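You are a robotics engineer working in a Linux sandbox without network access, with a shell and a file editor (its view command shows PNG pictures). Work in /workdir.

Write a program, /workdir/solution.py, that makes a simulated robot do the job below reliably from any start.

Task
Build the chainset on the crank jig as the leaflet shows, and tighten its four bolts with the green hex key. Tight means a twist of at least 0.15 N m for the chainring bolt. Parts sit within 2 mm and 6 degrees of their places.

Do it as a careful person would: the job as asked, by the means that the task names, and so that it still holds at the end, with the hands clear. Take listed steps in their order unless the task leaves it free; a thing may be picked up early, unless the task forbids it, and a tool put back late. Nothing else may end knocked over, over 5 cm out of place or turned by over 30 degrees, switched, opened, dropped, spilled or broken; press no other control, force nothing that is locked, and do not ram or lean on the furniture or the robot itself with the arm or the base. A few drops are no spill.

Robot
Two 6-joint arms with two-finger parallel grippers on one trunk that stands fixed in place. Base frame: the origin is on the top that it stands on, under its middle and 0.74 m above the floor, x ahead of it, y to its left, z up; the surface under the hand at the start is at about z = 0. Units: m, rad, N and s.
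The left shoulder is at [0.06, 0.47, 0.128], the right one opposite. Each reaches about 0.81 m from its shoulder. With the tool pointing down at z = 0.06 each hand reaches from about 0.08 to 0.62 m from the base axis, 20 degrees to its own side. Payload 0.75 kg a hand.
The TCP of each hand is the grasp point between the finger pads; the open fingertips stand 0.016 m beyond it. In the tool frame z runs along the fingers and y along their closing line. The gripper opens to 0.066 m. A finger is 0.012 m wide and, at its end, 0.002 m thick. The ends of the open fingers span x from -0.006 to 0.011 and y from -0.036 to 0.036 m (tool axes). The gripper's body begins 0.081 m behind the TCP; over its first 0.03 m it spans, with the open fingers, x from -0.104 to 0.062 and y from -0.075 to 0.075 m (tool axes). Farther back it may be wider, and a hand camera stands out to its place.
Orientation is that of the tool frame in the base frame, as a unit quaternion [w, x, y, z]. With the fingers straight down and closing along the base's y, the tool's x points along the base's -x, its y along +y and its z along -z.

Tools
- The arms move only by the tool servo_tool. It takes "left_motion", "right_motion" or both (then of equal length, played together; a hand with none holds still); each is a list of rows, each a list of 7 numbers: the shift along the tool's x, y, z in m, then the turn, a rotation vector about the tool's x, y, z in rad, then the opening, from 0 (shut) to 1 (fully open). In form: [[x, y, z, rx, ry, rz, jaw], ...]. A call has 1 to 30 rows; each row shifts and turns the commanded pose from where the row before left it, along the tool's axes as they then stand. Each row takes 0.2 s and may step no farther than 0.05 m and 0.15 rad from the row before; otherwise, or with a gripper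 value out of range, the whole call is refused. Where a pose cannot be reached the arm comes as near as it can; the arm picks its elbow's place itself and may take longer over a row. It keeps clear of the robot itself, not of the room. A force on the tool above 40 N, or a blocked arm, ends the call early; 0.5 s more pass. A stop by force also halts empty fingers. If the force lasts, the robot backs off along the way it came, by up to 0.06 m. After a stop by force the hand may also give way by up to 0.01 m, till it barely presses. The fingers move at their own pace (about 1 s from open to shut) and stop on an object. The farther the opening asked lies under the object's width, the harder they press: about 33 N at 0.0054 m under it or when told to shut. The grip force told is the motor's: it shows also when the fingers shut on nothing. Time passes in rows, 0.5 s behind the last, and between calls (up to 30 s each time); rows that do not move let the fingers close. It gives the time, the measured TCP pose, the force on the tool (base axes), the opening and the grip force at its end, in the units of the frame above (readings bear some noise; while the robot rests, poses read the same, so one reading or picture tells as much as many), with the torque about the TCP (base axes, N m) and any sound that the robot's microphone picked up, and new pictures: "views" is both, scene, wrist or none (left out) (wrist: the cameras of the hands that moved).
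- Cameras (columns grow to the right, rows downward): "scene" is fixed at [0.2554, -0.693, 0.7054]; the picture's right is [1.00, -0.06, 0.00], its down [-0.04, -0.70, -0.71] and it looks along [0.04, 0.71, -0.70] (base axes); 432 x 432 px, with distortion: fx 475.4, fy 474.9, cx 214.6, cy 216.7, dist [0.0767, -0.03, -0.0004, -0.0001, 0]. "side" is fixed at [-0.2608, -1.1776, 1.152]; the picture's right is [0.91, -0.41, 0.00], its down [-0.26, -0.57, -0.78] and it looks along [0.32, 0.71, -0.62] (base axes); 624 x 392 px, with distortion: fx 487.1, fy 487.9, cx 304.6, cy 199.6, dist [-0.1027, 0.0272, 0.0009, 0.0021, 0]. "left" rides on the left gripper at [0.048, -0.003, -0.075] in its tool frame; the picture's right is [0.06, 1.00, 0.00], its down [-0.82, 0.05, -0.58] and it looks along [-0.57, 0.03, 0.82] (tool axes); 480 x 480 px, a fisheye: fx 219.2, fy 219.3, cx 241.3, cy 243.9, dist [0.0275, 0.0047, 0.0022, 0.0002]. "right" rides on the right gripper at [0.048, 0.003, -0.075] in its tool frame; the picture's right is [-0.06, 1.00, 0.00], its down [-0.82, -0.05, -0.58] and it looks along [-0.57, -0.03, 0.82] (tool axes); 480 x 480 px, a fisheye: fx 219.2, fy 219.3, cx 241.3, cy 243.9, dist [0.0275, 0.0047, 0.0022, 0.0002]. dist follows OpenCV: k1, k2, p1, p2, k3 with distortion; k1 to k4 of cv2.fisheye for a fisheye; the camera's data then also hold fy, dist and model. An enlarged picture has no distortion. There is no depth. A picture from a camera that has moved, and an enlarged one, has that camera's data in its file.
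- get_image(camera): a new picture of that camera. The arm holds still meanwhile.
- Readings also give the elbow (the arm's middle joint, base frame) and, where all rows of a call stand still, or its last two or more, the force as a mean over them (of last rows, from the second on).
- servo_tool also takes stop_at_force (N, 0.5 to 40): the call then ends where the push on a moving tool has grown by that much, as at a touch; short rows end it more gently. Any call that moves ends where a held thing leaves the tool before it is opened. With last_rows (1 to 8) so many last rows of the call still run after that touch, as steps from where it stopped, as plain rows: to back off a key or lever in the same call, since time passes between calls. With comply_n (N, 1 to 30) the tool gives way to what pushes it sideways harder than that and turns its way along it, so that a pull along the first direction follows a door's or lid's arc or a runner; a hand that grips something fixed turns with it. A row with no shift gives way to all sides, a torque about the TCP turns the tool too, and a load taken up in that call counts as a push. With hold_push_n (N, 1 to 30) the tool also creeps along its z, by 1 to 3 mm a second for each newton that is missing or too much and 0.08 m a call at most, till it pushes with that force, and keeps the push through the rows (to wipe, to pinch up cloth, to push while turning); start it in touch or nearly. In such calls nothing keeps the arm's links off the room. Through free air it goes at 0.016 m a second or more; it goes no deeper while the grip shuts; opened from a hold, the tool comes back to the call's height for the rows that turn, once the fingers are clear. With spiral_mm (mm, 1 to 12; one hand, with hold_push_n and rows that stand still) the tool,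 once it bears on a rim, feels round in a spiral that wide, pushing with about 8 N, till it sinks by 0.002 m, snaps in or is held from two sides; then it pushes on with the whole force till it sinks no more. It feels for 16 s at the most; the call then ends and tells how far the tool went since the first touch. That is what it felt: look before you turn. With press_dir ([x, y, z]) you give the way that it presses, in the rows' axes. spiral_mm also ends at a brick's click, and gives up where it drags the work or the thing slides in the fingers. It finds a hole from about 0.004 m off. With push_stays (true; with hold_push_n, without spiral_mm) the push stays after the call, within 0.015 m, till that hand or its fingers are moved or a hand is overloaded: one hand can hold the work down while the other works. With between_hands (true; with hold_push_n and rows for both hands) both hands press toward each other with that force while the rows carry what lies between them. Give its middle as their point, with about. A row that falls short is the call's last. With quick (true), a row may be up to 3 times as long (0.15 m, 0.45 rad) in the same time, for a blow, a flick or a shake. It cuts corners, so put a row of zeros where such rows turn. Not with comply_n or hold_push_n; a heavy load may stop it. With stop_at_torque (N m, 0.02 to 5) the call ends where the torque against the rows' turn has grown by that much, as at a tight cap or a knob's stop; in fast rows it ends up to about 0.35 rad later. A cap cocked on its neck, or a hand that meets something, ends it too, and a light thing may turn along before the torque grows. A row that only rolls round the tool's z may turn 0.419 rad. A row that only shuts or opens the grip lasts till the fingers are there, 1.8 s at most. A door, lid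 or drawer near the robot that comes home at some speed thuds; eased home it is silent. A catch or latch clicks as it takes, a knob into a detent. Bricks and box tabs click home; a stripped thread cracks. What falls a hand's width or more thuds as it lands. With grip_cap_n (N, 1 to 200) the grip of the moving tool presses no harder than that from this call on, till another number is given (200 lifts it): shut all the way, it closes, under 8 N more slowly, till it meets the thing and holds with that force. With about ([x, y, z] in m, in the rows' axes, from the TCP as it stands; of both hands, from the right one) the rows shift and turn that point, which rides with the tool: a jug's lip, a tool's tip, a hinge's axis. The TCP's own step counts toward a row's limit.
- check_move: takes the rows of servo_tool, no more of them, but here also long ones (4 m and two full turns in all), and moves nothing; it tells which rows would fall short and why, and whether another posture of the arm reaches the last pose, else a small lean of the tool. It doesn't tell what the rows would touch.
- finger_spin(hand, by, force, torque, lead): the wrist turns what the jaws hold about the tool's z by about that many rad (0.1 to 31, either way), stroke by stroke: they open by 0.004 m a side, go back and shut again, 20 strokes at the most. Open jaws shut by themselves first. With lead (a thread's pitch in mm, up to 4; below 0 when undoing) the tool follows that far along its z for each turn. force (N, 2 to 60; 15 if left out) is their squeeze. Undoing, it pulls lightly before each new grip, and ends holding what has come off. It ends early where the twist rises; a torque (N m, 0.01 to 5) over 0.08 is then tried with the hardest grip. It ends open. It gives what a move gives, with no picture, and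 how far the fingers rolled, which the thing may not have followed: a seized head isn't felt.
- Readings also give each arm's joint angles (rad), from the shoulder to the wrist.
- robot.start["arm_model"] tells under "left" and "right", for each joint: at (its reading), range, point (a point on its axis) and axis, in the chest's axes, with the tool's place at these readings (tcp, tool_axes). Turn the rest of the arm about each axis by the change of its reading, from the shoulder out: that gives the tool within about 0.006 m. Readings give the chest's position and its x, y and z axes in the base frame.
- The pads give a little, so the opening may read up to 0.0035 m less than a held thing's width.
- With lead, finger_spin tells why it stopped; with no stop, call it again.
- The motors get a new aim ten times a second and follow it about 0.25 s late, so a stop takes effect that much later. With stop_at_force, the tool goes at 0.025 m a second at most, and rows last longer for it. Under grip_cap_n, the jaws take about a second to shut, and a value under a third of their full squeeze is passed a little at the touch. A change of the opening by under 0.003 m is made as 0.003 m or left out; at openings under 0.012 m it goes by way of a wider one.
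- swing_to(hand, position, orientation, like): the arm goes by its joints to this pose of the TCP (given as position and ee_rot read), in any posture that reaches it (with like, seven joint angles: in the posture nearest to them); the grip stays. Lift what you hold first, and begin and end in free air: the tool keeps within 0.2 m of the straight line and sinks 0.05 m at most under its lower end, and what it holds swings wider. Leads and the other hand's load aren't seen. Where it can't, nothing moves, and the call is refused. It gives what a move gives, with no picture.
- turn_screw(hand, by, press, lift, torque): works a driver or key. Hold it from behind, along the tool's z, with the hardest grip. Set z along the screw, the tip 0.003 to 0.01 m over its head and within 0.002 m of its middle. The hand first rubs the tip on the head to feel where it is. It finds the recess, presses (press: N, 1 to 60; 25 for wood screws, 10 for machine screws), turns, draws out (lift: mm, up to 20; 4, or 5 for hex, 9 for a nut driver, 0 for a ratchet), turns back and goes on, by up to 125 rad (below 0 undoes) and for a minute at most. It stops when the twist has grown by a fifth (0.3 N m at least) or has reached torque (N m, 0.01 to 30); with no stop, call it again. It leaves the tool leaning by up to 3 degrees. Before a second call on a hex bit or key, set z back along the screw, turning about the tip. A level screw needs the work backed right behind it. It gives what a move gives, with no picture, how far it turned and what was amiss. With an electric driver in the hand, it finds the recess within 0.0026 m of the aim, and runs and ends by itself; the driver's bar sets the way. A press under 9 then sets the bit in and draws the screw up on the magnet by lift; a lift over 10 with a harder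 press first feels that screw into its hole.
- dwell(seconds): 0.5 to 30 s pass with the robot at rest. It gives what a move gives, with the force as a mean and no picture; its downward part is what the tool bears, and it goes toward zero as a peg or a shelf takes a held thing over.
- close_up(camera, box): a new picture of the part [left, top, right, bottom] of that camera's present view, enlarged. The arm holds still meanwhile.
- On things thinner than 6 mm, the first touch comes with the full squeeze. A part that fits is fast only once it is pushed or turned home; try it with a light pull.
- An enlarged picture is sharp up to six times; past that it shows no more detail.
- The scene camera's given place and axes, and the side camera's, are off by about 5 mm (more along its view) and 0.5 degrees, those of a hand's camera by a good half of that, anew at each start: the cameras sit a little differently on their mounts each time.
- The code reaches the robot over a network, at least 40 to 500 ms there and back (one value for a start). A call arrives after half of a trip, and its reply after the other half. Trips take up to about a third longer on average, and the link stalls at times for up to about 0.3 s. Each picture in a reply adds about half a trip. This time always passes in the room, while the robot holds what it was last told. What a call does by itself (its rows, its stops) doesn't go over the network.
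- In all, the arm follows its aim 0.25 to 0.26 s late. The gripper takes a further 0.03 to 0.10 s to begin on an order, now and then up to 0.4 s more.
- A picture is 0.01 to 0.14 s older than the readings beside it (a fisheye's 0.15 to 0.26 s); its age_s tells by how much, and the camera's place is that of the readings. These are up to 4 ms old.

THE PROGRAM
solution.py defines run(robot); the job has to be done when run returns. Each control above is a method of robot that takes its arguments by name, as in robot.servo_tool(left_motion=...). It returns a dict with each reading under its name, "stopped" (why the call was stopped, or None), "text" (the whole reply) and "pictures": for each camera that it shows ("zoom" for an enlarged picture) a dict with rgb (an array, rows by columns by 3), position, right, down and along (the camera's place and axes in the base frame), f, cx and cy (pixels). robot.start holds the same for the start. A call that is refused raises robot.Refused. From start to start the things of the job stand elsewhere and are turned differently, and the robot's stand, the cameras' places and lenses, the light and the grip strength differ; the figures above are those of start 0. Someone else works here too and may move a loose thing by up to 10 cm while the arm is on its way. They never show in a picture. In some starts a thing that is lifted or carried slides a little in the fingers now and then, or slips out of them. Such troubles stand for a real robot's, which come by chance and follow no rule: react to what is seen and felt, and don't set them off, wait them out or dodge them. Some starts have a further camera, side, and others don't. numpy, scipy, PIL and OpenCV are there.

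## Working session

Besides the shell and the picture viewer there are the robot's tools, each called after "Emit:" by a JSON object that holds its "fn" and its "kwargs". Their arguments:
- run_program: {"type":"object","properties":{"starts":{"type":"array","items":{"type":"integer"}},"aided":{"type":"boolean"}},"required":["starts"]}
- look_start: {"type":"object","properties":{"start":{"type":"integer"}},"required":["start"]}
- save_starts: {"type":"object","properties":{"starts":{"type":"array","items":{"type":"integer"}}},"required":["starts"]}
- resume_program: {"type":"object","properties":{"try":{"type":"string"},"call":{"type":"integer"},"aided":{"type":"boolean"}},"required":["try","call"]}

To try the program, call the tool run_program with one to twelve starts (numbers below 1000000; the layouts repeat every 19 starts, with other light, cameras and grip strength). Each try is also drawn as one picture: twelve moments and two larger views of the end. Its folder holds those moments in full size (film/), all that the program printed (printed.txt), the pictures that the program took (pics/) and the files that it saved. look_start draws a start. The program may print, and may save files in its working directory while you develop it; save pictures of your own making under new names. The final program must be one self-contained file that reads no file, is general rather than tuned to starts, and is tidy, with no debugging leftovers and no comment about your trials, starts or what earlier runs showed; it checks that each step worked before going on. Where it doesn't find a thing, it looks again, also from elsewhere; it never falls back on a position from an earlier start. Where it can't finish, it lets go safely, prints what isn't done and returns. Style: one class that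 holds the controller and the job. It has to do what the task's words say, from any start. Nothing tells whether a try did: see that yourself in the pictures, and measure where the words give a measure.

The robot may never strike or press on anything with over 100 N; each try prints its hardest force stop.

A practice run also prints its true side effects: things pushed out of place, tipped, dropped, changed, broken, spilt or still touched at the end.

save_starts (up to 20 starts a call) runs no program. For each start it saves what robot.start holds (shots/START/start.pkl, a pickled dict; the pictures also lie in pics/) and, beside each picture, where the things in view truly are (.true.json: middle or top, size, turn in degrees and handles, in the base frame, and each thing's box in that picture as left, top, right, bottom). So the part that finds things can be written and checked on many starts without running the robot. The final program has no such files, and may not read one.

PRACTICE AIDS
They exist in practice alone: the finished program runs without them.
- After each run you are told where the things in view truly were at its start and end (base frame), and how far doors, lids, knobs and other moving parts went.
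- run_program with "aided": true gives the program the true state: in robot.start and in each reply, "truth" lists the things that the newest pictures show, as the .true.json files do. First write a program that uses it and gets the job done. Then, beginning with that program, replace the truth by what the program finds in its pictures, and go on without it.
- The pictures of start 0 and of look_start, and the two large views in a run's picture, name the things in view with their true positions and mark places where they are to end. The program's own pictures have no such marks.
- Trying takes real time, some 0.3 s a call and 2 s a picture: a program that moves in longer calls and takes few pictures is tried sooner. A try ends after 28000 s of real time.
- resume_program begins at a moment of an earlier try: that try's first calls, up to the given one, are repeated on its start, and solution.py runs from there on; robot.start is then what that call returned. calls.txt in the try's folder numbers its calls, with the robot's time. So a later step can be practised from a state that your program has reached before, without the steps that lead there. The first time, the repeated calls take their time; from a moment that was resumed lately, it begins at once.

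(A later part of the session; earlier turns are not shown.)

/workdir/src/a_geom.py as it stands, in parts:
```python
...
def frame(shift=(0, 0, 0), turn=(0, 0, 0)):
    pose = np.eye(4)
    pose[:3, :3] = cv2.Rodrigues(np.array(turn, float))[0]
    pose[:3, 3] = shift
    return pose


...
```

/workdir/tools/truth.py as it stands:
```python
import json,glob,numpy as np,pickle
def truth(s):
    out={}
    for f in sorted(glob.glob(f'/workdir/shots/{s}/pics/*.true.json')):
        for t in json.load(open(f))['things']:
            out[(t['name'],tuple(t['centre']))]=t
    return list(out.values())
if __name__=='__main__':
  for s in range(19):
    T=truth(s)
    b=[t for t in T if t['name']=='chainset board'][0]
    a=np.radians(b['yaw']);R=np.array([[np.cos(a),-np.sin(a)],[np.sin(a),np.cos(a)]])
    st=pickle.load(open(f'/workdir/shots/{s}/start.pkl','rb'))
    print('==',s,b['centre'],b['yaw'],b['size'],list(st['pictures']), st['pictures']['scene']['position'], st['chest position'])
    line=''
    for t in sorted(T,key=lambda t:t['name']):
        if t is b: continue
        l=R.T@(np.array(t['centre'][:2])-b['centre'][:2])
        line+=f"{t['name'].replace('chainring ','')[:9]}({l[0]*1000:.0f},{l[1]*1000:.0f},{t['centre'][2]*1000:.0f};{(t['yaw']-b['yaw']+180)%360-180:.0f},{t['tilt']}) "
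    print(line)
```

View /workdir/start0/pics/000_scene.png

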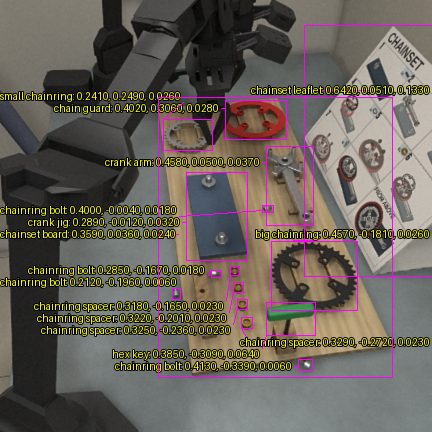

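View /workdir/start0/pics/000_left.png

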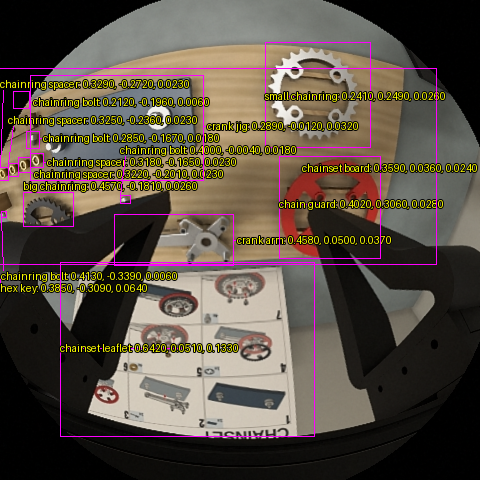

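View /workdir/start0/pics/000_side.png

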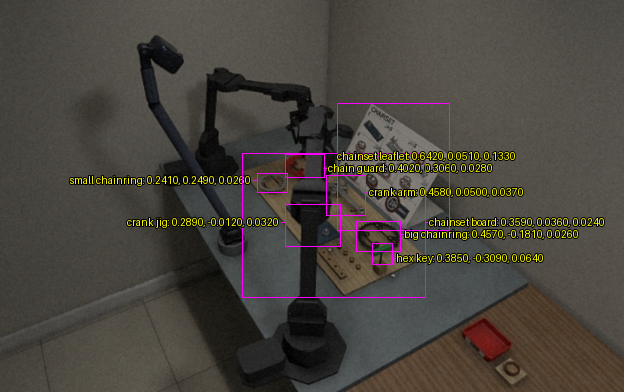

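```bash
cd /workdir && python3 tools/truth.py | cut -c1-520 && cat tools/t4.py tools/mont.py tools/views0.py && ls pics && cat shots/0/pics/000_left.true.json | head -60
```

```text
== 0 [0.359, 0.036, 0.024] -84.0 [0.74, 0.32, 0.047] ['scene', 'right', 'left', 'side'] [ 0.2554 -0.693   0.7054] [0.0001, -0.0, 0.128]
big chain(226,75,26;0,0) chain gua(-264,71,28;0,0) bolt(215,-170,6;-90,90) bolt(44,37,18;-164,90) bolt(194,-95,18;165,90) bolt(379,15,6;-42,89) spacer(196,-62,23;0,0) spacer(232,-62,23;0,0) spacer(267,-62,23;0,0) spacer(303,-62,23;0,0) chainset (15,283,133;1,0) crank arm(-4,100,37;0,0) crank jig(40,-75,32;0,0) hex key(346,-10,64;90,0) small cha(-224,-95,26;0,0) 
== 1 [0.353, -0.003, 0.024] -87.0 [0.74, 0.32, 0.047] ['scene', 'right', 'left', 'side'] [ 0.201  -0.7576  0.6097] [0.0, 0.0001, 0.1282]
big chain(225,74,26;0,0) chain gua(-265,72,28;0,0) bolt(-134,-116,18;15,89) bolt(16,21,18;23,89) bolt(323,-156,18;86,90) bolt(122,-158,18;40,90) spacer(195,-63,23;0,0) spacer(231,-63,23;0,0) spacer(267,-63,23;0,0) spacer(303,-64,23;0,0) chainset (6,278,133;-1,0) crank arm(-4,100,37;0,0) crank jig(39,-75,32;0,0) hex key(345,-12,64;90,0) small cha(-225,-94,26;0,0) 
== 2 [0.314, -0.029, 0.024] -96.0 [0.74, 0.32, 0.047] ['scene', 'right', 'left', 'side'] [ 0.3228 -0.8185  0.4949] [0.0002, -0.0001, 0.1279]
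big chain(225,77,26;0,0) chain gua(-266,68,28;0,0) bolt(257,-181,6;-92,71) bolt(114,36,18;160,90) bolt(334,-116,18;-109,90) bolt(148,-177,6;-55,89) spacer(195,-60,23;0,0) spacer(232,-60,23;0,0) spacer(268,-59,23;0,0) spacer(304,-60,23;0,0) chainset (-2,280,133;0,0) crank arm(-4,100,37;0,0) crank jig(41,-74,32;0,0) hex key(346,-7,64;90,0) small cha(-224,-98,26;0,0) 
== 3 [0.278, -0.003, 0.024] -83.0 [0.74, 0.32, 0.047] ['scene', 'right', 'left', 'side'] [ 0.3555 -0.7694  0.6118] [0.0001, 0.0001, 0.1279]
big chain(225,74,26;0,0) chain gua(-265,71,28;0,0) bolt(337,73,18;135,90) bolt(61,-146,18;98,90) bolt(215,-94,18;158,89) bolt(344,-115,18;-145,89) spacer(195,-62,23;0,0) spacer(230,-63,23;0,0) spacer(266,-63,23;0,0) spacer(303,-63,23;0,0) chainset (36,280,133;-1,0) crank arm(-4,100,37;0,0) crank jig(39,-75,32;0,0) hex key(344,-11,64;90,0) small cha(-225,-95,26;0,0) 
== 4 [0.354, -0.018, 0.024] -95.0 [0.74, 0.32, 0.047] ['scene', 'right', 'left', 'side'] [ 0.2762 -0.7452  0.7065] [0.0001, -0.0001, 0.1281]
big chain(224,77,26;0,0) chain gua(-266,68,28;0,0) bolt(233,-151,18;-91,90) bolt(388,-44,7;43,90) bolt(316,-93,18;-178,90) bolt(385,3,7;158,90) spacer(195,-61,23;0,0) spacer(231,-60,23;0,0) spacer(267,-60,23;0,0) spacer(303,-60,23;0,0) chainset (-9,282,133;2,0) crank arm(-5,100,37;0,0) crank jig(41,-75,32;0,0) hex key(345,-8,64;90,0) small cha(-224,-98,26;0,0) 
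== 5 [0.318, 0.044, 0.024] -95.0 [0.74, 0.32, 0.047] ['scene', 'right', 'left', 'side'] [-0.1775 -0.571   0.6213] [-0.0, 0.0, 0.1282]
big chain(224,76,26;0,0) chain gua(-266,69,28;0,0) bolt(-103,-75,18;-90,90) bolt(245,-18,18;117,90) bolt(323,-138,18;151,90) bolt(303,-31,18;59,90) spacer(195,-61,23;0,0) spacer(231,-61,23;0,0) spacer(267,-61,23;0,0) spacer(302,-61,23;0,0) chainset (3,282,133;0,0) crank arm(-5,100,37;0,0) crank jig(40,-75,32;0,0) hex key(345,-9,64;90,0) small cha(-225,-97,26;0,0) 
== 6 [0.363, 0.043, 0.024] -84.0 [0.74, 0.32, 0.047] ['scene', 'right', 'left', 'side'] [ 0.271  -0.7858  1.1133] [0.0, -0.0, 0.128]
big chain(225,75,26;0,0) chain gua(-265,71,28;0,0) bolt(122,86,18;-89,90) bolt(78,-156,18;-51,90) bolt(385,-23,7;-107,90) bolt(332,-85,18;164,90) spacer(195,-62,23;0,0) spacer(231,-61,23;0,0) spacer(267,-62,23;0,0) spacer(303,-62,23;0,0) chainset (0,281,133;0,0) crank arm(-4,100,37;0,0) crank jig(39,-75,32;0,0) hex key(345,-10,64;90,0) small cha(-225,-95,26;0,0) 
== 7 [0.38, -0.002, 0.024] -96.0 [0.74, 0.32, 0.047] ['scene', 'right', 'left', 'side'] [ 0.2832 -0.8246  0.4925] [0.0, -0.0002, 0.1279]
big chain(226,73,26;0,0) chain gua(-265,72,28;0,0) bolt(94,18,18;-55,90) bolt(105,-158,18;-169,90) bolt(382,-26,6;-75,89) bolt(12,-7,18;-65,89) spacer(194,-64,23;0,0) spacer(230,-64,23;0,0) spacer(266,-65,23;0,0) spacer(302,-65,23;0,0) chainset (5,282,133;0,0) crank arm(-3,100,37;0,0) crank jig(39,-75,32;0,0) hex key(344,-13,64;90,0) small cha(-226,-94,26;0,0) 
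== 8 [0.331, 0.016, 0.024] -91.0 [0.74, 0.32, 0.047] ['scene', 'right', 'left', 'side'] [-0.2505 -0.5635  0.6572] [0.0002, 0.0, 0.128]
big chain(226,75,26;0,0) chain gua(-264,69,28;0,0) bolt(382,-35,7;77,90) bolt(349,-114,18;-133,89) bolt(93,-150,18;-103,90) bolt(213,-171,7;-33,90) spacer(195,-62,23;0,0) spacer(231,-62,23;0,0) spacer(267,-62,23;0,0) spacer(303,-62,23;0,0) chainset (-12,277,133;1,0) crank arm(-4,100,37;0,0) crank jig(40,-75,32;0,0) hex key(345,-10,64;90,0) small cha(-224,-96,26;0,0) 
== 9 [0.358, 0.12, 0.024] -85.0 [0.74, 0.32, 0.047] ['scene', 'right', 'left', 'side'] [-0.2347 -0.5662  0.4713] [-0.0001, -0.0001, 0.1281]
big chain(225,77,26;0,0) chain gua(-266,68,28;0,0) bolt(-30,43,18;-14,90) bolt(-42,-174,7;-17,90) bolt(37,-154,18;-94,90) bolt(286,-180,6;-77,90) spacer(195,-60,23;0,0) spacer(232,-60,23;0,0) spacer(267,-59,23;0,0) spacer(303,-60,23;0,0) chainset (-77,287,133;1,0) crank arm(-5,100,37;0,0) crank jig(41,-75,32;0,0) hex key(345,-7,64;90,0) small cha(-224,-97,26;0,0) 
== 10 [0.301, 0.037, 0.024] -93.0 [0.74, 0.32, 0.047] ['scene', 'right', 'left', 'side'] [-0.2373 -0.4871  0.7473] [-0.0001, -0.0003, 0.128]
big chain(225,75,26;0,0) chain gua(-265,71,28;0,0) bolt(383,-167,7;165,90) bolt(370,-239,6;-36,89) bolt(122,2,18;-165,90) bolt(85,1,18;-136,90) spacer(195,-63,23;0,0) spacer(231,-63,23;0,0) spacer(267,-63,23;0,0) spacer(303,-63,23;0,0) chainset (39,281,133;-1,0) crank arm(-3,100,37;0,0) crank jig(40,-75,32;0,0) hex key(345,-11,64;90,0) small cha(-225,-95,26;0,0) 
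== 11 [0.342, 0.009, 0.024] -94.0 [0.74, 0.32, 0.047] ['scene', 'right', 'left', 'side'] [-0.3654 -0.5626  0.3589] [0.0002, 0.0001, 0.128]
big chain(225,77,26;0,0) chain gua(-265,69,28;0,0) bolt(96,-142,18;-98,90) bolt(-49,42,18;172,90) bolt(221,-153,18;-143,90) bolt(328,84,18;-135,90) spacer(196,-60,23;0,0) spacer(232,-60,23;0,0) spacer(268,-60,23;0,0) spacer(304,-60,23;0,0) chainset (-16,277,133;2,0) crank arm(-4,100,37;0,0) crank jig(41,-74,32;0,0) hex key(345,-8,64;90,0) small cha(-224,-98,26;0,0) 
== 12 [0.35, 0.004, 0.024] -95.0 [0.74, 0.32, 0.047] ['scene', 'right', 'left', 'side'] [ 0.3366 -0.6497  0.7421] [-0.0001, -0.0002, 0.128]
big chain(225,75,26;0,0) chain gua(-265,69,28;0,0) bolt(326,-92,18;91,90) bolt(-38,14,18;170,90) bolt(235,-101,18;-136,90) bolt(327,-147,18;117,89) spacer(195,-62,23;0,0) spacer(231,-62,23;0,0) spacer(267,-62,23;0,0) spacer(304,-62,23;0,0) chainset (-25,280,133;2,0) crank arm(-4,100,37;0,0) crank jig(41,-76,32;0,0) hex key(345,-10,64;90,0) small cha(-224,-97,26;0,0) 
== 13 [0.327, 0.009, 0.024] -93.0 [0.74, 0.32, 0.047] ['scene', 'right', 'left', 'side'] [-0.318  -0.544   0.5273] [-0.0, -0.0, 0.128]
big chain(225,76,26;0,0) chain gua(-265,69,28;0,0) bolt(288,-155,18;80,89) bolt(-69,-4,18;111,90) bolt(25,-148,18;76,90) bolt(239,-25,18;74,90) spacer(196,-62,23;0,0) spacer(232,-61,23;0,0) spacer(268,-61,23;0,0) spacer(304,-61,23;0,0) chainset (45,287,133;0,0) crank arm(-4,100,37;0,0) crank jig(40,-75,32;0,0) hex key(345,-9,64;90,0) small cha(-224,-97,26;0,0) 
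== 14 [0.356, 0.011, 0.024] -89.0 [0.74, 0.32, 0.047] ['scene', 'right', 'left', 'side'] [ 0.3178 -0.8916  0.3253] [-0.0, 0.0001, 0.1282]
big chain(225,75,26;0,0) chain gua(-265,71,28;0,0) bolt(-115,-27,18;-68,90) bolt(391,-207,6;159,90) bolt(8,-2,18;-59,90) bolt(210,-24,18;-166,90) spacer(195,-61,23;0,0) spacer(231,-62,23;0,0) spacer(267,-62,23;0,0) spacer(303,-62,23;0,0) chainset (10,286,133;0,0) crank arm(-3,100,37;0,0) crank jig(40,-75,32;0,0) hex key(345,-10,64;90,0) small cha(-225,-95,26;0,0) 
== 15 [0.296, -0.013, 0.024] -87.0 [0.74, 0.32, 0.047] ['scene', 'right', 'left', 'side'] [ 0.2996 -0.6838  0.7539] [0.0002, -0.0, 0.128]
big chain(224,75,26;0,0) chain gua(-266,70,28;0,0) bolt(165,-143,18;142,89) bolt(-84,-156,18;110,90) bolt(212,-104,18;126,90) bolt(107,-147,18;151,90) spacer(195,-61,23;0,0) spacer(230,-61,23;0,0) spacer(266,-62,23;0,0) spacer(302,-62,23;0,0) chainset (10,282,133;-2,0) crank arm(-5,100,37;0,0) crank jig(39,-74,32;0,0) hex key(345,-10,64;90,0) small cha(-225,-95,26;0,0) 
== 16 [0.345, 0.009, 0.024] -92.0 [0.74, 0.32, 0.047] ['scene', 'right', 'left', 'side'] [-0.3201 -0.5621  0.4983] [-0.0, -0.0001, 0.128]
big chain(226,74,26;0,0) chain gua(-265,71,28;0,0) bolt(164,-221,6;-103,71) bolt(-25,-11,18;-173,90) bolt(384,-23,9;-148,180) bolt(341,-109,18;-132,90) spacer(195,-63,23;0,0) spacer(231,-63,23;0,0) spacer(267,-63,23;0,0) spacer(303,-63,23;0,0) chainset (-22,279,133;-2,0) crank arm(-3,100,37;0,0) crank jig(40,-76,32;0,0) hex key(346,-11,64;90,0) small cha(-225,-96,26;0,0) 
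== 17 [0.361, 0.007, 0.024] -96.0 [0.74, 0.32, 0.047] ['scene', 'right', 'left', 'side'] [-0.3196 -0.4963  0.6163] [-0.0001, -0.0, 0.1282]
big chain(226,74,26;0,0) chain gua(-265,72,28;0,0) bolt(361,-69,18;-130,90) bolt(77,-214,6;177,90) bolt(382,-161,7;-32,90) bolt(272,-35,18;-64,90) spacer(195,-63,23;0,0) spacer(231,-63,23;0,0) spacer(266,-64,23;0,0) spacer(302,-64,23;0,0) chainset (-5,283,133;1,0) crank arm(-3,100,37;0,0) crank jig(39,-75,32;0,0) hex key(345,-12,64;90,0) small cha(-225,-94,26;0,0) 
== 18 [0.329, 0.033, 0.024] -84.0 [0.74, 0.32, 0.047] ['scene', 'right', 'left', 'side'] [ 0.041  -0.7993  0.3209] [-0.0001, -0.0001, 0.128]
big chain(224,76,26;0,0) chain gua(-265,69,28;0,0) bolt(280,-94,18;-53,90) bolt(-36,30,18;-123,90) bolt(124,14,18;-38,90) bolt(-15,-149,18;168,90) spacer(195,-62,23;0,0) spacer(231,-61,23;0,0) spacer(267,-61,23;0,0) spacer(303,-61,23;0,0) chainset (6,277,133;1,0) crank arm(-5,100,37;0,0) crank jig(40,-76,32;0,0) hex key(345,-9,64;90,0) small cha(-224,-97,26;0,0) 
exec(open('/workdir/tools/dev.py').read())
from scipy.optimize import least_squares
O=pickle.load(open('/workdir/pics/poses0.pkl','rb'))
def torques(h,q):
    F=chain(h,q); T=F[-1]
    ms=[(1,.8,apply(F[1],[20,0,200])),(2,.45,apply(F[2],[150,0,0])),(3,.3,apply(F[3],[-40,0,0])),(5,.95,apply(T,[-8,0,-115]))]
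    return np.array([sum(m*np.cross(c-F[j][:3,3],-EZ)@(F[j][:3,:3]@JOINT_AXES[j]) for k,m,c in ms if k>=j)*9.81e-3 for j in range(6)])
for h in('left','right'):
    D=[o for o in O if o['h']==h and o['score']>.5]
    for o in D: o['q']=backward(h,o['read']@inv(MOUNT[h])); o['tau']=torques(h,o['q'])
    E=np.array([np.r_[(o['C']@inv(MOUNT[h])-o['read']@inv(MOUNT[h]))[:3,3],Rotation.from_matrix(o['C'][:3,:3]@o['read'][:3,:3].T).as_rotvec()/DEG] for o in D]); print(h,len(D),'tcp err mean',E.mean(0),'sd',E.std(0))
    for name,use in(('offsets',[1,0,0,0]),('+sag',[1,1,0,0]),('+gain',[1,1,1,0]),('+sin',[1,1,1,1])):
        def res(p,raw=False):
            R=[]
            for o in D:
                q=o['q']; q=q+p[:6]*.03+use[1]*p[6:12]*o['tau']*.02+use[2]*p[24:30]*(q-[0,.3,1.2,0,1.5,0])*.02+use[3]*.01*(p[30:36]*np.sin(2*q)+p[36:42]*np.cos(2*q))
                C=nudge(p[12:18]*[1,1,1,.008,.008,.008])@forward(h,q)@MOUNT[h]@nudge(p[18:24]*[3,3,3,.005,.005,.005])
                e=six_of(inv(C)@o['C']); cov=o['cov']*4+np.diag([.3]*3+[.002]*3)**2
                R.append(np.r_[six_of(inv(C@at(0,0,130))@o['C']@at(0,0,130))*np.r_[1,1,1,[1/DEG]*3]] if raw else np.linalg.solve(np.linalg.cholesky(cov),e))
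            return np.array(R) if raw else np.r_[np.ravel(R),p]
        s=least_squares(res,np.zeros(42),loss='soft_l1',f_scale=2); p=s.x
        print(' ',name,'cost %.0f'%s.cost,'mad',1.48*np.median(abs(res(p,True)),0),'| off deg',p[:6]*.03/DEG,'sag mrad/Nm',p[6:12]*20*use[1]); 
        if name in('+sag','+gain'): print('      base',p[12:18]*np.r_[1,1,1,[.008/DEG]*3],'mount',p[18:24]*np.r_[3,3,3,[.005/DEG]*3],'gain%',p[24:30]*2*use[2])
import pickle,numpy as np,cv2,sys
def mont(ims,cols,out,labels=None,size=None):
    if size: ims=[cv2.resize(i,(size,int(size*i.shape[0]/i.shape[1])),interpolation=cv2.INTER_AREA) for i in ims]
    h=max(i.shape[0] for i in ims);w=max(i.shape[1] for i in ims)
    M=np.zeros((h*((len(ims)+cols-1)//cols),w*cols,3),np.uint8)
    for k,i in enumerate(ims):
        i=np.ascontiguousarray(i)
        if labels: cv2.putText(i,str(labels[k]),(4,16),0,0.55,(0,255,255),1,cv2.LINE_AA)
        M[(k//cols)*h:(k//cols)*h+i.shape[0],(k%cols)*w:(k%cols)*w+i.shape[1]]=i
    cv2.imwrite(out,M[...,::-1])
def load_views():
    out=[]
    for run in('004','005'):
        for l in pickle.load(open(f'/workdir/runs/{run}_start0/log.pkl','rb')):
            if l['kind']=='pic' and not l['tag'].startswith('hy'): out.append(l)
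    return out
if not os.path.exists('/workdir/pics/views0.pkl'): pickle.dump(load_views(),open('/workdir/pics/views0.pkl','wb'))
V0=pickle.load(open('/workdir/pics/views0.pkl','rb'))
B0=at(359,36,0,-84*DEG)
X.pkl
all_scene.png
m.png
m2.png
p.pkl
poses0.pkl
views0.pkl
{"time_s": 0.0, "things": [{"name": "crank arm", "centre": [0.458, 0.05, 0.037], "size": [0.215, 0.073, 0.033], "yaw": -84.0, "tilt": 0, "foot_top_z": [0.02, 0.053], "box": [114, 214, 233, 265]}, {"name": "chain guard", "centre": [0.402, 0.306, 0.028], "size": [0.162, 0.162, 0.007], "yaw": -84.0, "tilt": 0, "foot_top_z": [0.024, 0.031], "box": [279, 156, 380, 258]}, {"name": "big chainring", "centre": [0.457, -0.181, 0.026], "size": [0.149, 0.149, 0.003], "yaw": -84.0, "tilt": 0, "foot_top_z": [0.024, 0.027], "box": [23, 192, 73, 226]}, {"name": "small chainring", "centre": [0.241, 0.249, 0.026], "size": [0.117, 0.117, 0.003], "yaw": -84.0, "tilt": 0, "foot_top_z": [0.024, 0.027], "box": [265, 42, 370, 147]}, {"name": "chainring spacer", "centre": [0.318, -0.165, 0.023], "size": [0.017, 0.017, 0.005], "yaw": -84.0, "tilt": 0, "foot_top_z": [0.02, 0.025], "box": [30, 153, 43, 167]}, {"name": "chainring spacer", "centre": [0.322, -0.201, 0.023], "size": [0.017, 0.017, 0.005], "yaw": -84.0, "tilt": 0, "foot_top_z": [0.02, 0.025], "box": [18, 157, 30, 172]}, {"name": "chainring spacer", "centre": [0.325, -0.236, 0.023], "size": [0.017, 0.017, 0.005], "yaw": -84.0, "tilt": 0, "foot_top_z": [0.02, 0.025], "box": [8, 163, 18, 176]}, {"name": "chainring spacer", "centre": [0.329, -0.272, 0.023], "size": [0.017, 0.017, 0.005], "yaw": -84.0, "tilt": 0, "foot_top_z": [0.02, 0.025], "box": [-2, 167, 8, 180]}, {"name": "chainring bolt", "centre": [0.212, -0.196, 0.006], "size": [0.013, 0.013, 0.018], "yaw": -174.0, "tilt":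 90, "foot_top_z": [-0.002, 0.015], "box": [13, 91, 29, 108]}, {"name": "chainring bolt", "centre": [0.4, -0.004, 0.018], "size": [0.013, 0.013, 0.018], "yaw": 112.0, "tilt": 90, "foot_top_z": [0.01, 0.026], "box": [120, 195, 130, 203]}, {"name": "chainring bolt", "centre": [0.285, -0.167, 0.018], "size": [0.013, 0.013, 0.018], "yaw": 81.0, "tilt": 90, "foot_top_z": [0.01, 0.026], "box": [26, 131, 39, 148]}, {"name": "chainring bolt", "centre": [0.413, -0.339, 0.006], "size": [0.013, 0.013, 0.018], "yaw": -126.0, "tilt": 89, "foot_top_z": [-0.003, 0.016], "box": [1, 211, 6, 217]}, {"name": "chainset board", "centre": [0.359, 0.036, 0.024], "size": [0.74, 0.32, 0.047], "yaw": -84.0, "tilt": 0, "foot_top_z": [0.0, 0.047], "box": [-19, 68, 436, 264]}, {"name": "crank jig", "centre": [0.289, -0.012, 0.032], "size": [0.23, 0.09, 0.04], "yaw": -84.0, "tilt": 0, "foot_top_z": [0.012, 0.052], "box": [30, 75, 203, 180]}, {"name": "hex key", "centre": [0.385, -0.309, 0.064], "size": [0.07, 0.016, 0.103], "yaw": 6.0, "tilt": 0, "foot_top_z": [0.012, 0.115], "box": [-19, 205, -6, 238]}, {"name": "chainset leaflet", "centre": [0.642, 0.051, 0.133], "size": [0.42, 0.193, 0.265], "yaw": -83.0, "tilt": 0, "foot_top_z": [0.0, 0.265], "box": [60, 262, 314, 436]}]}
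```

```bash
cd /workdir
python3 - <<'EOF'
import pickle
st=pickle.load(open('/workdir/shots/0/start.pkl','rb'))
print(st.keys())
for k,p in st['pictures'].items(): print(k,{a:(b if a!='rgb' else b.shape) for a,b in p.items()})
for s in range(19):
    st=pickle.load(open(f'/workdir/shots/{s}/start.pkl','rb')); print(s,st['left_position'],st['right_position'],st['left_ee_rot'])
EOF
cat exp.py; cat tools/t2.py | head -30
```

```text
dict_keys(['stopped', 'text', 'clock', 'left_position', 'left_ee_rot', 'left_contact_force', 'left_moment', 'left_opening', 'left_grip_force', 'left_joint angles', 'left_elbow', 'right_position', 'right_ee_rot', 'right_contact_force', 'right_moment', 'right_opening', 'right_grip_force', 'right_joint angles', 'right_elbow', 'chest position', 'chest axes', 'pictures', 'arm_model'])
scene {'position': array([ 0.2554, -0.693 ,  0.7054]), 'right': array([ 0.9981, -0.0611,  0.    ]), 'down': array([-0.0431, -0.7034, -0.7095]), 'along': array([ 0.0434,  0.7082, -0.7047]), 'f': 475.4, 'cx': 214.6, 'cy': 216.7, 'fy': 474.9, 'dist': array([ 0.0767, -0.03  , -0.0004, -0.0001,  0.    ]), 'model': 'radial', 'age_s': 0.079, 'rgb': (432, 432, 3)}
right {'position': array([ 0.2307, -0.0788,  0.355 ]), 'right': array([ 0.0589,  0.9982, -0.0104]), 'down': array([ 0.8192, -0.0424,  0.572 ]), 'along': array([ 0.5705, -0.0422, -0.8202]), 'f': 219.2, 'cx': 241.3, 'cy': 243.9, 'fy': 219.3, 'dist': array([0.0275, 0.0047, 0.0022, 0.0002]), 'model': 'fisheye', 'age_s': 0.242, 'rgb': (480, 480, 3)}
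left {'position': array([0.2738, 0.1472, 0.3023]), 'right': array([-0.0605,  0.9982,  0.0103]), 'down': array([0.8204, 0.0438, 0.5701]), 'along': array([ 0.5687,  0.043 , -0.8215]), 'f': 219.2, 'cx': 241.3, 'cy': 243.9, 'fy': 219.3, 'dist': array([0.0275, 0.0047, 0.0022, 0.0002]), 'model': 'fisheye', 'age_s': 0.184, 'rgb': (480, 480, 3)}
side {'position': array([-0.2608, -1.1776,  1.152 ]), 'right': array([ 0.9107, -0.4131,  0.    ]), 'down': array([-0.2579, -0.5686, -0.7811]), 'along': array([ 0.3227,  0.7114, -0.6244]), 'f': 487.1, 'cx': 304.6, 'cy': 199.6, 'fy': 487.9, 'dist': array([-0.1027,  0.0272,  0.0009,  0.0021,  0.    ]), 'model': 'radial', 'age_s': 0.074, 'rgb': (392, 624, 3)}
0 [0.3208, 0.1508, 0.2268] [0.2782, -0.0829, 0.279] [-0.004, 0.0, 1.0, 0.005]
1 [0.337, 0.112, 0.2644] [0.302, -0.1843, 0.2736] [-0.003, 0.0, 1.0, 0.005]
2 [0.2833, 0.064, 0.2683] [0.309, -0.1732, 0.2951] [-0.004, 0.0, 1.0, 0.007]
3 [0.342, 0.093, 0.226] [0.3106, -0.1707, 0.2949] [-0.004, 0.002, 1.0, 0.005]
4 [0.2893, 0.0181, 0.2249] [0.3374, -0.2467, 0.261] [-0.004, 0.001, 1.0, 0.008]
5 [0.341, 0.0973, 0.2264] [0.3171, -0.1581, 0.2273] [-0.003, 0.001, 1.0, 0.005]
6 [0.3261, 0.1394, 0.2258] [0.3322, -0.1228, 0.2261] [-0.004, 0.0, 1.0, 0.006]
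7 [0.3305, 0.129, 0.2258] [0.3153, -0.1616, 0.2261] [-0.003, -0.001, 1.0, 0.005]
8 [0.3426, 0.0918, 0.2257] [0.3907, -0.3082, 0.2497] [-0.003, 0.001, 1.0, 0.005]
9 [0.3064, 0.3253, 0.2601] [0.2902, -0.0037, 0.2251] [-0.004, 0.0, 1.0, 0.003]
10 [0.2785, 0.0823, 0.2813] [0.2997, -0.1894, 0.2505] [-0.003, 0.0, 1.0, 0.005]
11 [0.3208, 0.1514, 0.2585] [0.3184, -0.1561, 0.2705] [-0.004, 0.0, 1.0, 0.006]
12 [0.3666, 0.2026, 0.2261] [0.3122, -0.1667, 0.2274] [-0.005, 0.001, 1.0, 0.005]
13 [0.3085, 0.175, 0.2737] [0.3392, -0.0993, 0.2257] [-0.005, 0.0, 1.0, 0.005]
14 [0.3511, 0.0495, 0.2252] [0.2798, -0.2173, 0.3144] [-0.004, 0.001, 1.0, 0.006]
15 [0.322, 0.1491, 0.2264] [0.3089, -0.1736, 0.2639] [-0.004, 0.0, 1.0, 0.005]
16 [0.3145, 0.1633, 0.2264] [0.3177, -0.1578, 0.2529] [-0.004, 0.0, 1.0, 0.006]
17 [0.3286, 0.1339, 0.2669] [0.3189, -0.1541, 0.2264] [-0.003, -0.001, 1.0, 0.005]
18 [0.322, 0.1481, 0.2263] [0.3379, -0.1053, 0.2254] [-0.004, -0.001, 1.0, 0.005]
import time
def run(robot):
    x=X(robot); rng=np.random.default_rng(1); t0=time.time()
    np.set_printoptions(precision=1,suppress=True,linewidth=200)
    x.go('right',hand_pose([200,-350,250],0))
    band=np.array([3.5,17,7,4.5,7,3])*1e-3
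    for h,T in (('left',hand_pose([280,60,110],-1.0)),('right',hand_pose([280,60,110],1.2,-25*DEG))):
        x.go(h,T,extra=3); q0=backward(h,T)
        # A: random joint steps of several sizes
        for n in range(50):
            q=q0+rng.normal(size=6)*band*rng.choice([1,2,4])
            x.go(h,forward(h,q),tag='A',extra=1)
        # B: the same approach, repeated
        s=np.sign(np.linalg.solve(jacobian(h,q0),[0,0,-1,0,0,0])+1e-9)
        for n in range(8):
            d=rng.normal(size=6)*.003
            x.go(h,forward(h,q0+d-s*(band+.008)),tag='B0')
            x.go(h,forward(h,q0+d+s*band),tag='B',extra=1)
            print('B',(read_joints(x.r,h)-q0-d)*1e3,read_pose(x.r,h)[:3,3]-forward(h,q0+d)[:3,3])
        # C: fading dither
        for n in range(8):
            G=T@at(*rng.uniform(-3,3,3)); qg=backward(h,G); prev=x.cmd[h]; rows=[]
            for k,a in enumerate(np.r_[np.repeat(np.linspace(1.7,.7,10),2),0]):
                Ti=forward(h,qg+s*band*a*(-1)**(k//2)); d=six_of(inv(prev)@Ti); prev=Ti
                rows.append([*map(float,d[:3]/1000),*map(float,d[3:]),1])
            x.r=robot.servo_tool(**{h+'_motion':rows}); x.cmd[h]=prev
            print('C',(read_joints(x.r,h)-qg)*1e3,read_pose(x.r,h)[:3,3]-G[:3,3])
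        x.go(h,hand_pose([200,330*(1 if h=='left' else -1),200],0))
    print(time.time()-t0)
    x.save()
exec(open('/workdir/tools/dev.py').read()); exec(open('/workdir/tools/models0.py').read())
L=pickle.load(open('/workdir/runs/005_start0/log.pkl','rb'))
B=at(359,36,0,-84*DEG); part=sprocket(P0,'s',28); T=B@at(-225,-95,24)
mount=nudge(np.array([47.8,-2.8,-75.2,-.49,-.4615,1.4595]))
ims=[];ims2=[]
for j in range(6):
    M=[l for l in L if l['tag']==f'hy{j}' and l['kind']=='move']
    c=np.array([backward('left',l['cmd']) for l in M]); q=np.array([read_joints(l['r'],'left') for l in M])
    ims.append(plot([(c[:,j]*1e3,(q[:,j])*1e3),(c[:,j]*1e3,c[:,j]*1e3)],title=f'j{j} cmd/read'))
    print(j,'others range',np.ptp(q,axis=0)*1e3,'mean err',(q-c).mean(0)*1e3,'F',M[7]['r']['left_contact_force'],M[23]['r']['left_contact_force'])
    Pq=[];Tq=[]
    for l in L:
        if l['tag']==f'hy{j}' and l['kind']=='pic':
            v=view_of(l['pic']); sd=np.r_[[6,6,6],[.04]*3]
            place=lambda x:[inv(v.read@nudge(x*sd))@T]
            r=fit(v,[part],place,6,[0]); C=v.read@nudge(r.x*sd)
            qr=backward('left',v.read@inv(mount)); Pq.append(qr); Tq.append(C)
    Pq=np.array(Pq)
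    # true motion of joint j from where the ring lies in the camera
    o=np.array([apply(inv(C),T[:3,3]) for C in Tq]); yaw=np.array([six_of(inv(inv(Tq[0])@T)@inv(C)@T)[5] for C in Tq])
    f=lambda q:(lambda D:np.r_[D[:2,3],six_of(inv(inv(forward('left',Pq[0])@mount)@T)@D)[5]*40])(inv(forward('left',q)@mount)@T)
    g=(f(Pq[0]+np.eye(6)[j]*1e-3)-f(Pq[0]))
    meas=np.c_[o[:,:2],yaw*40]; t=(meas-meas.mean(0))@g/(g@g)
    rr=(Pq[:,j]-Pq[:,j].mean())*1e3
    ims2.append(plot([(rr,t),(rr,rr)],title=f'j{j} read/true'))
mont(ims+ims2,3,'/workdir/pics/m.png')
```

View /workdir/pics/all_scene.png

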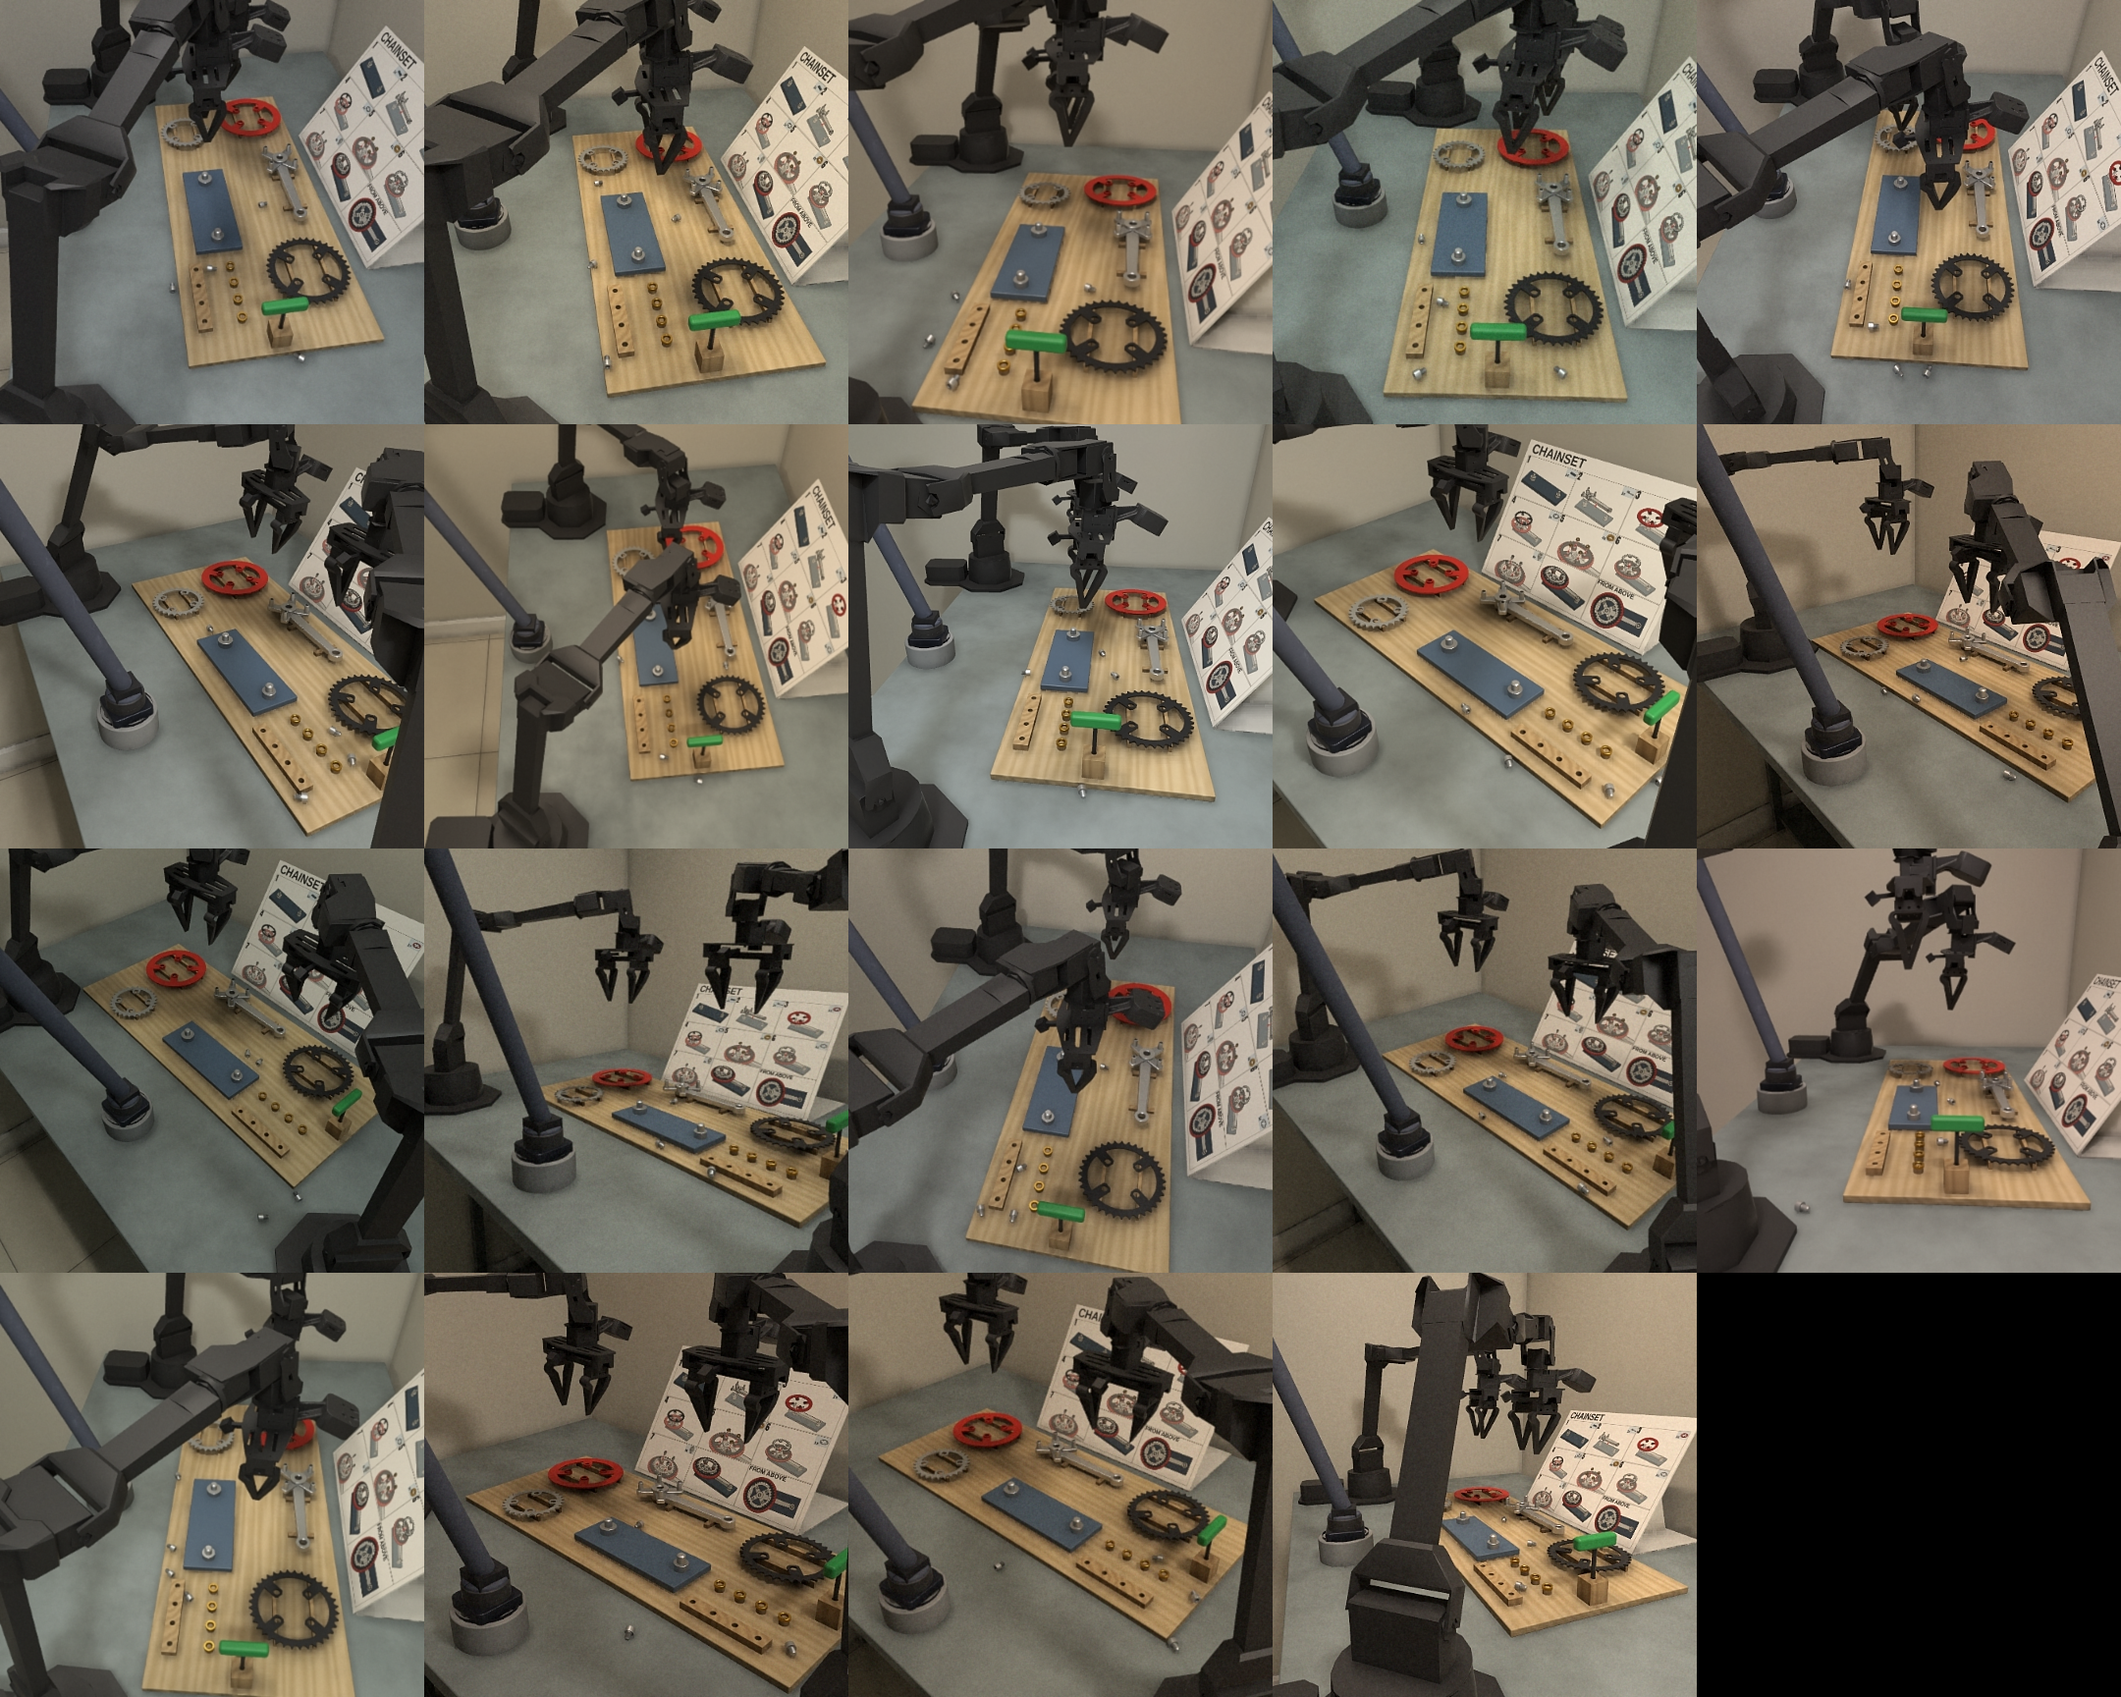

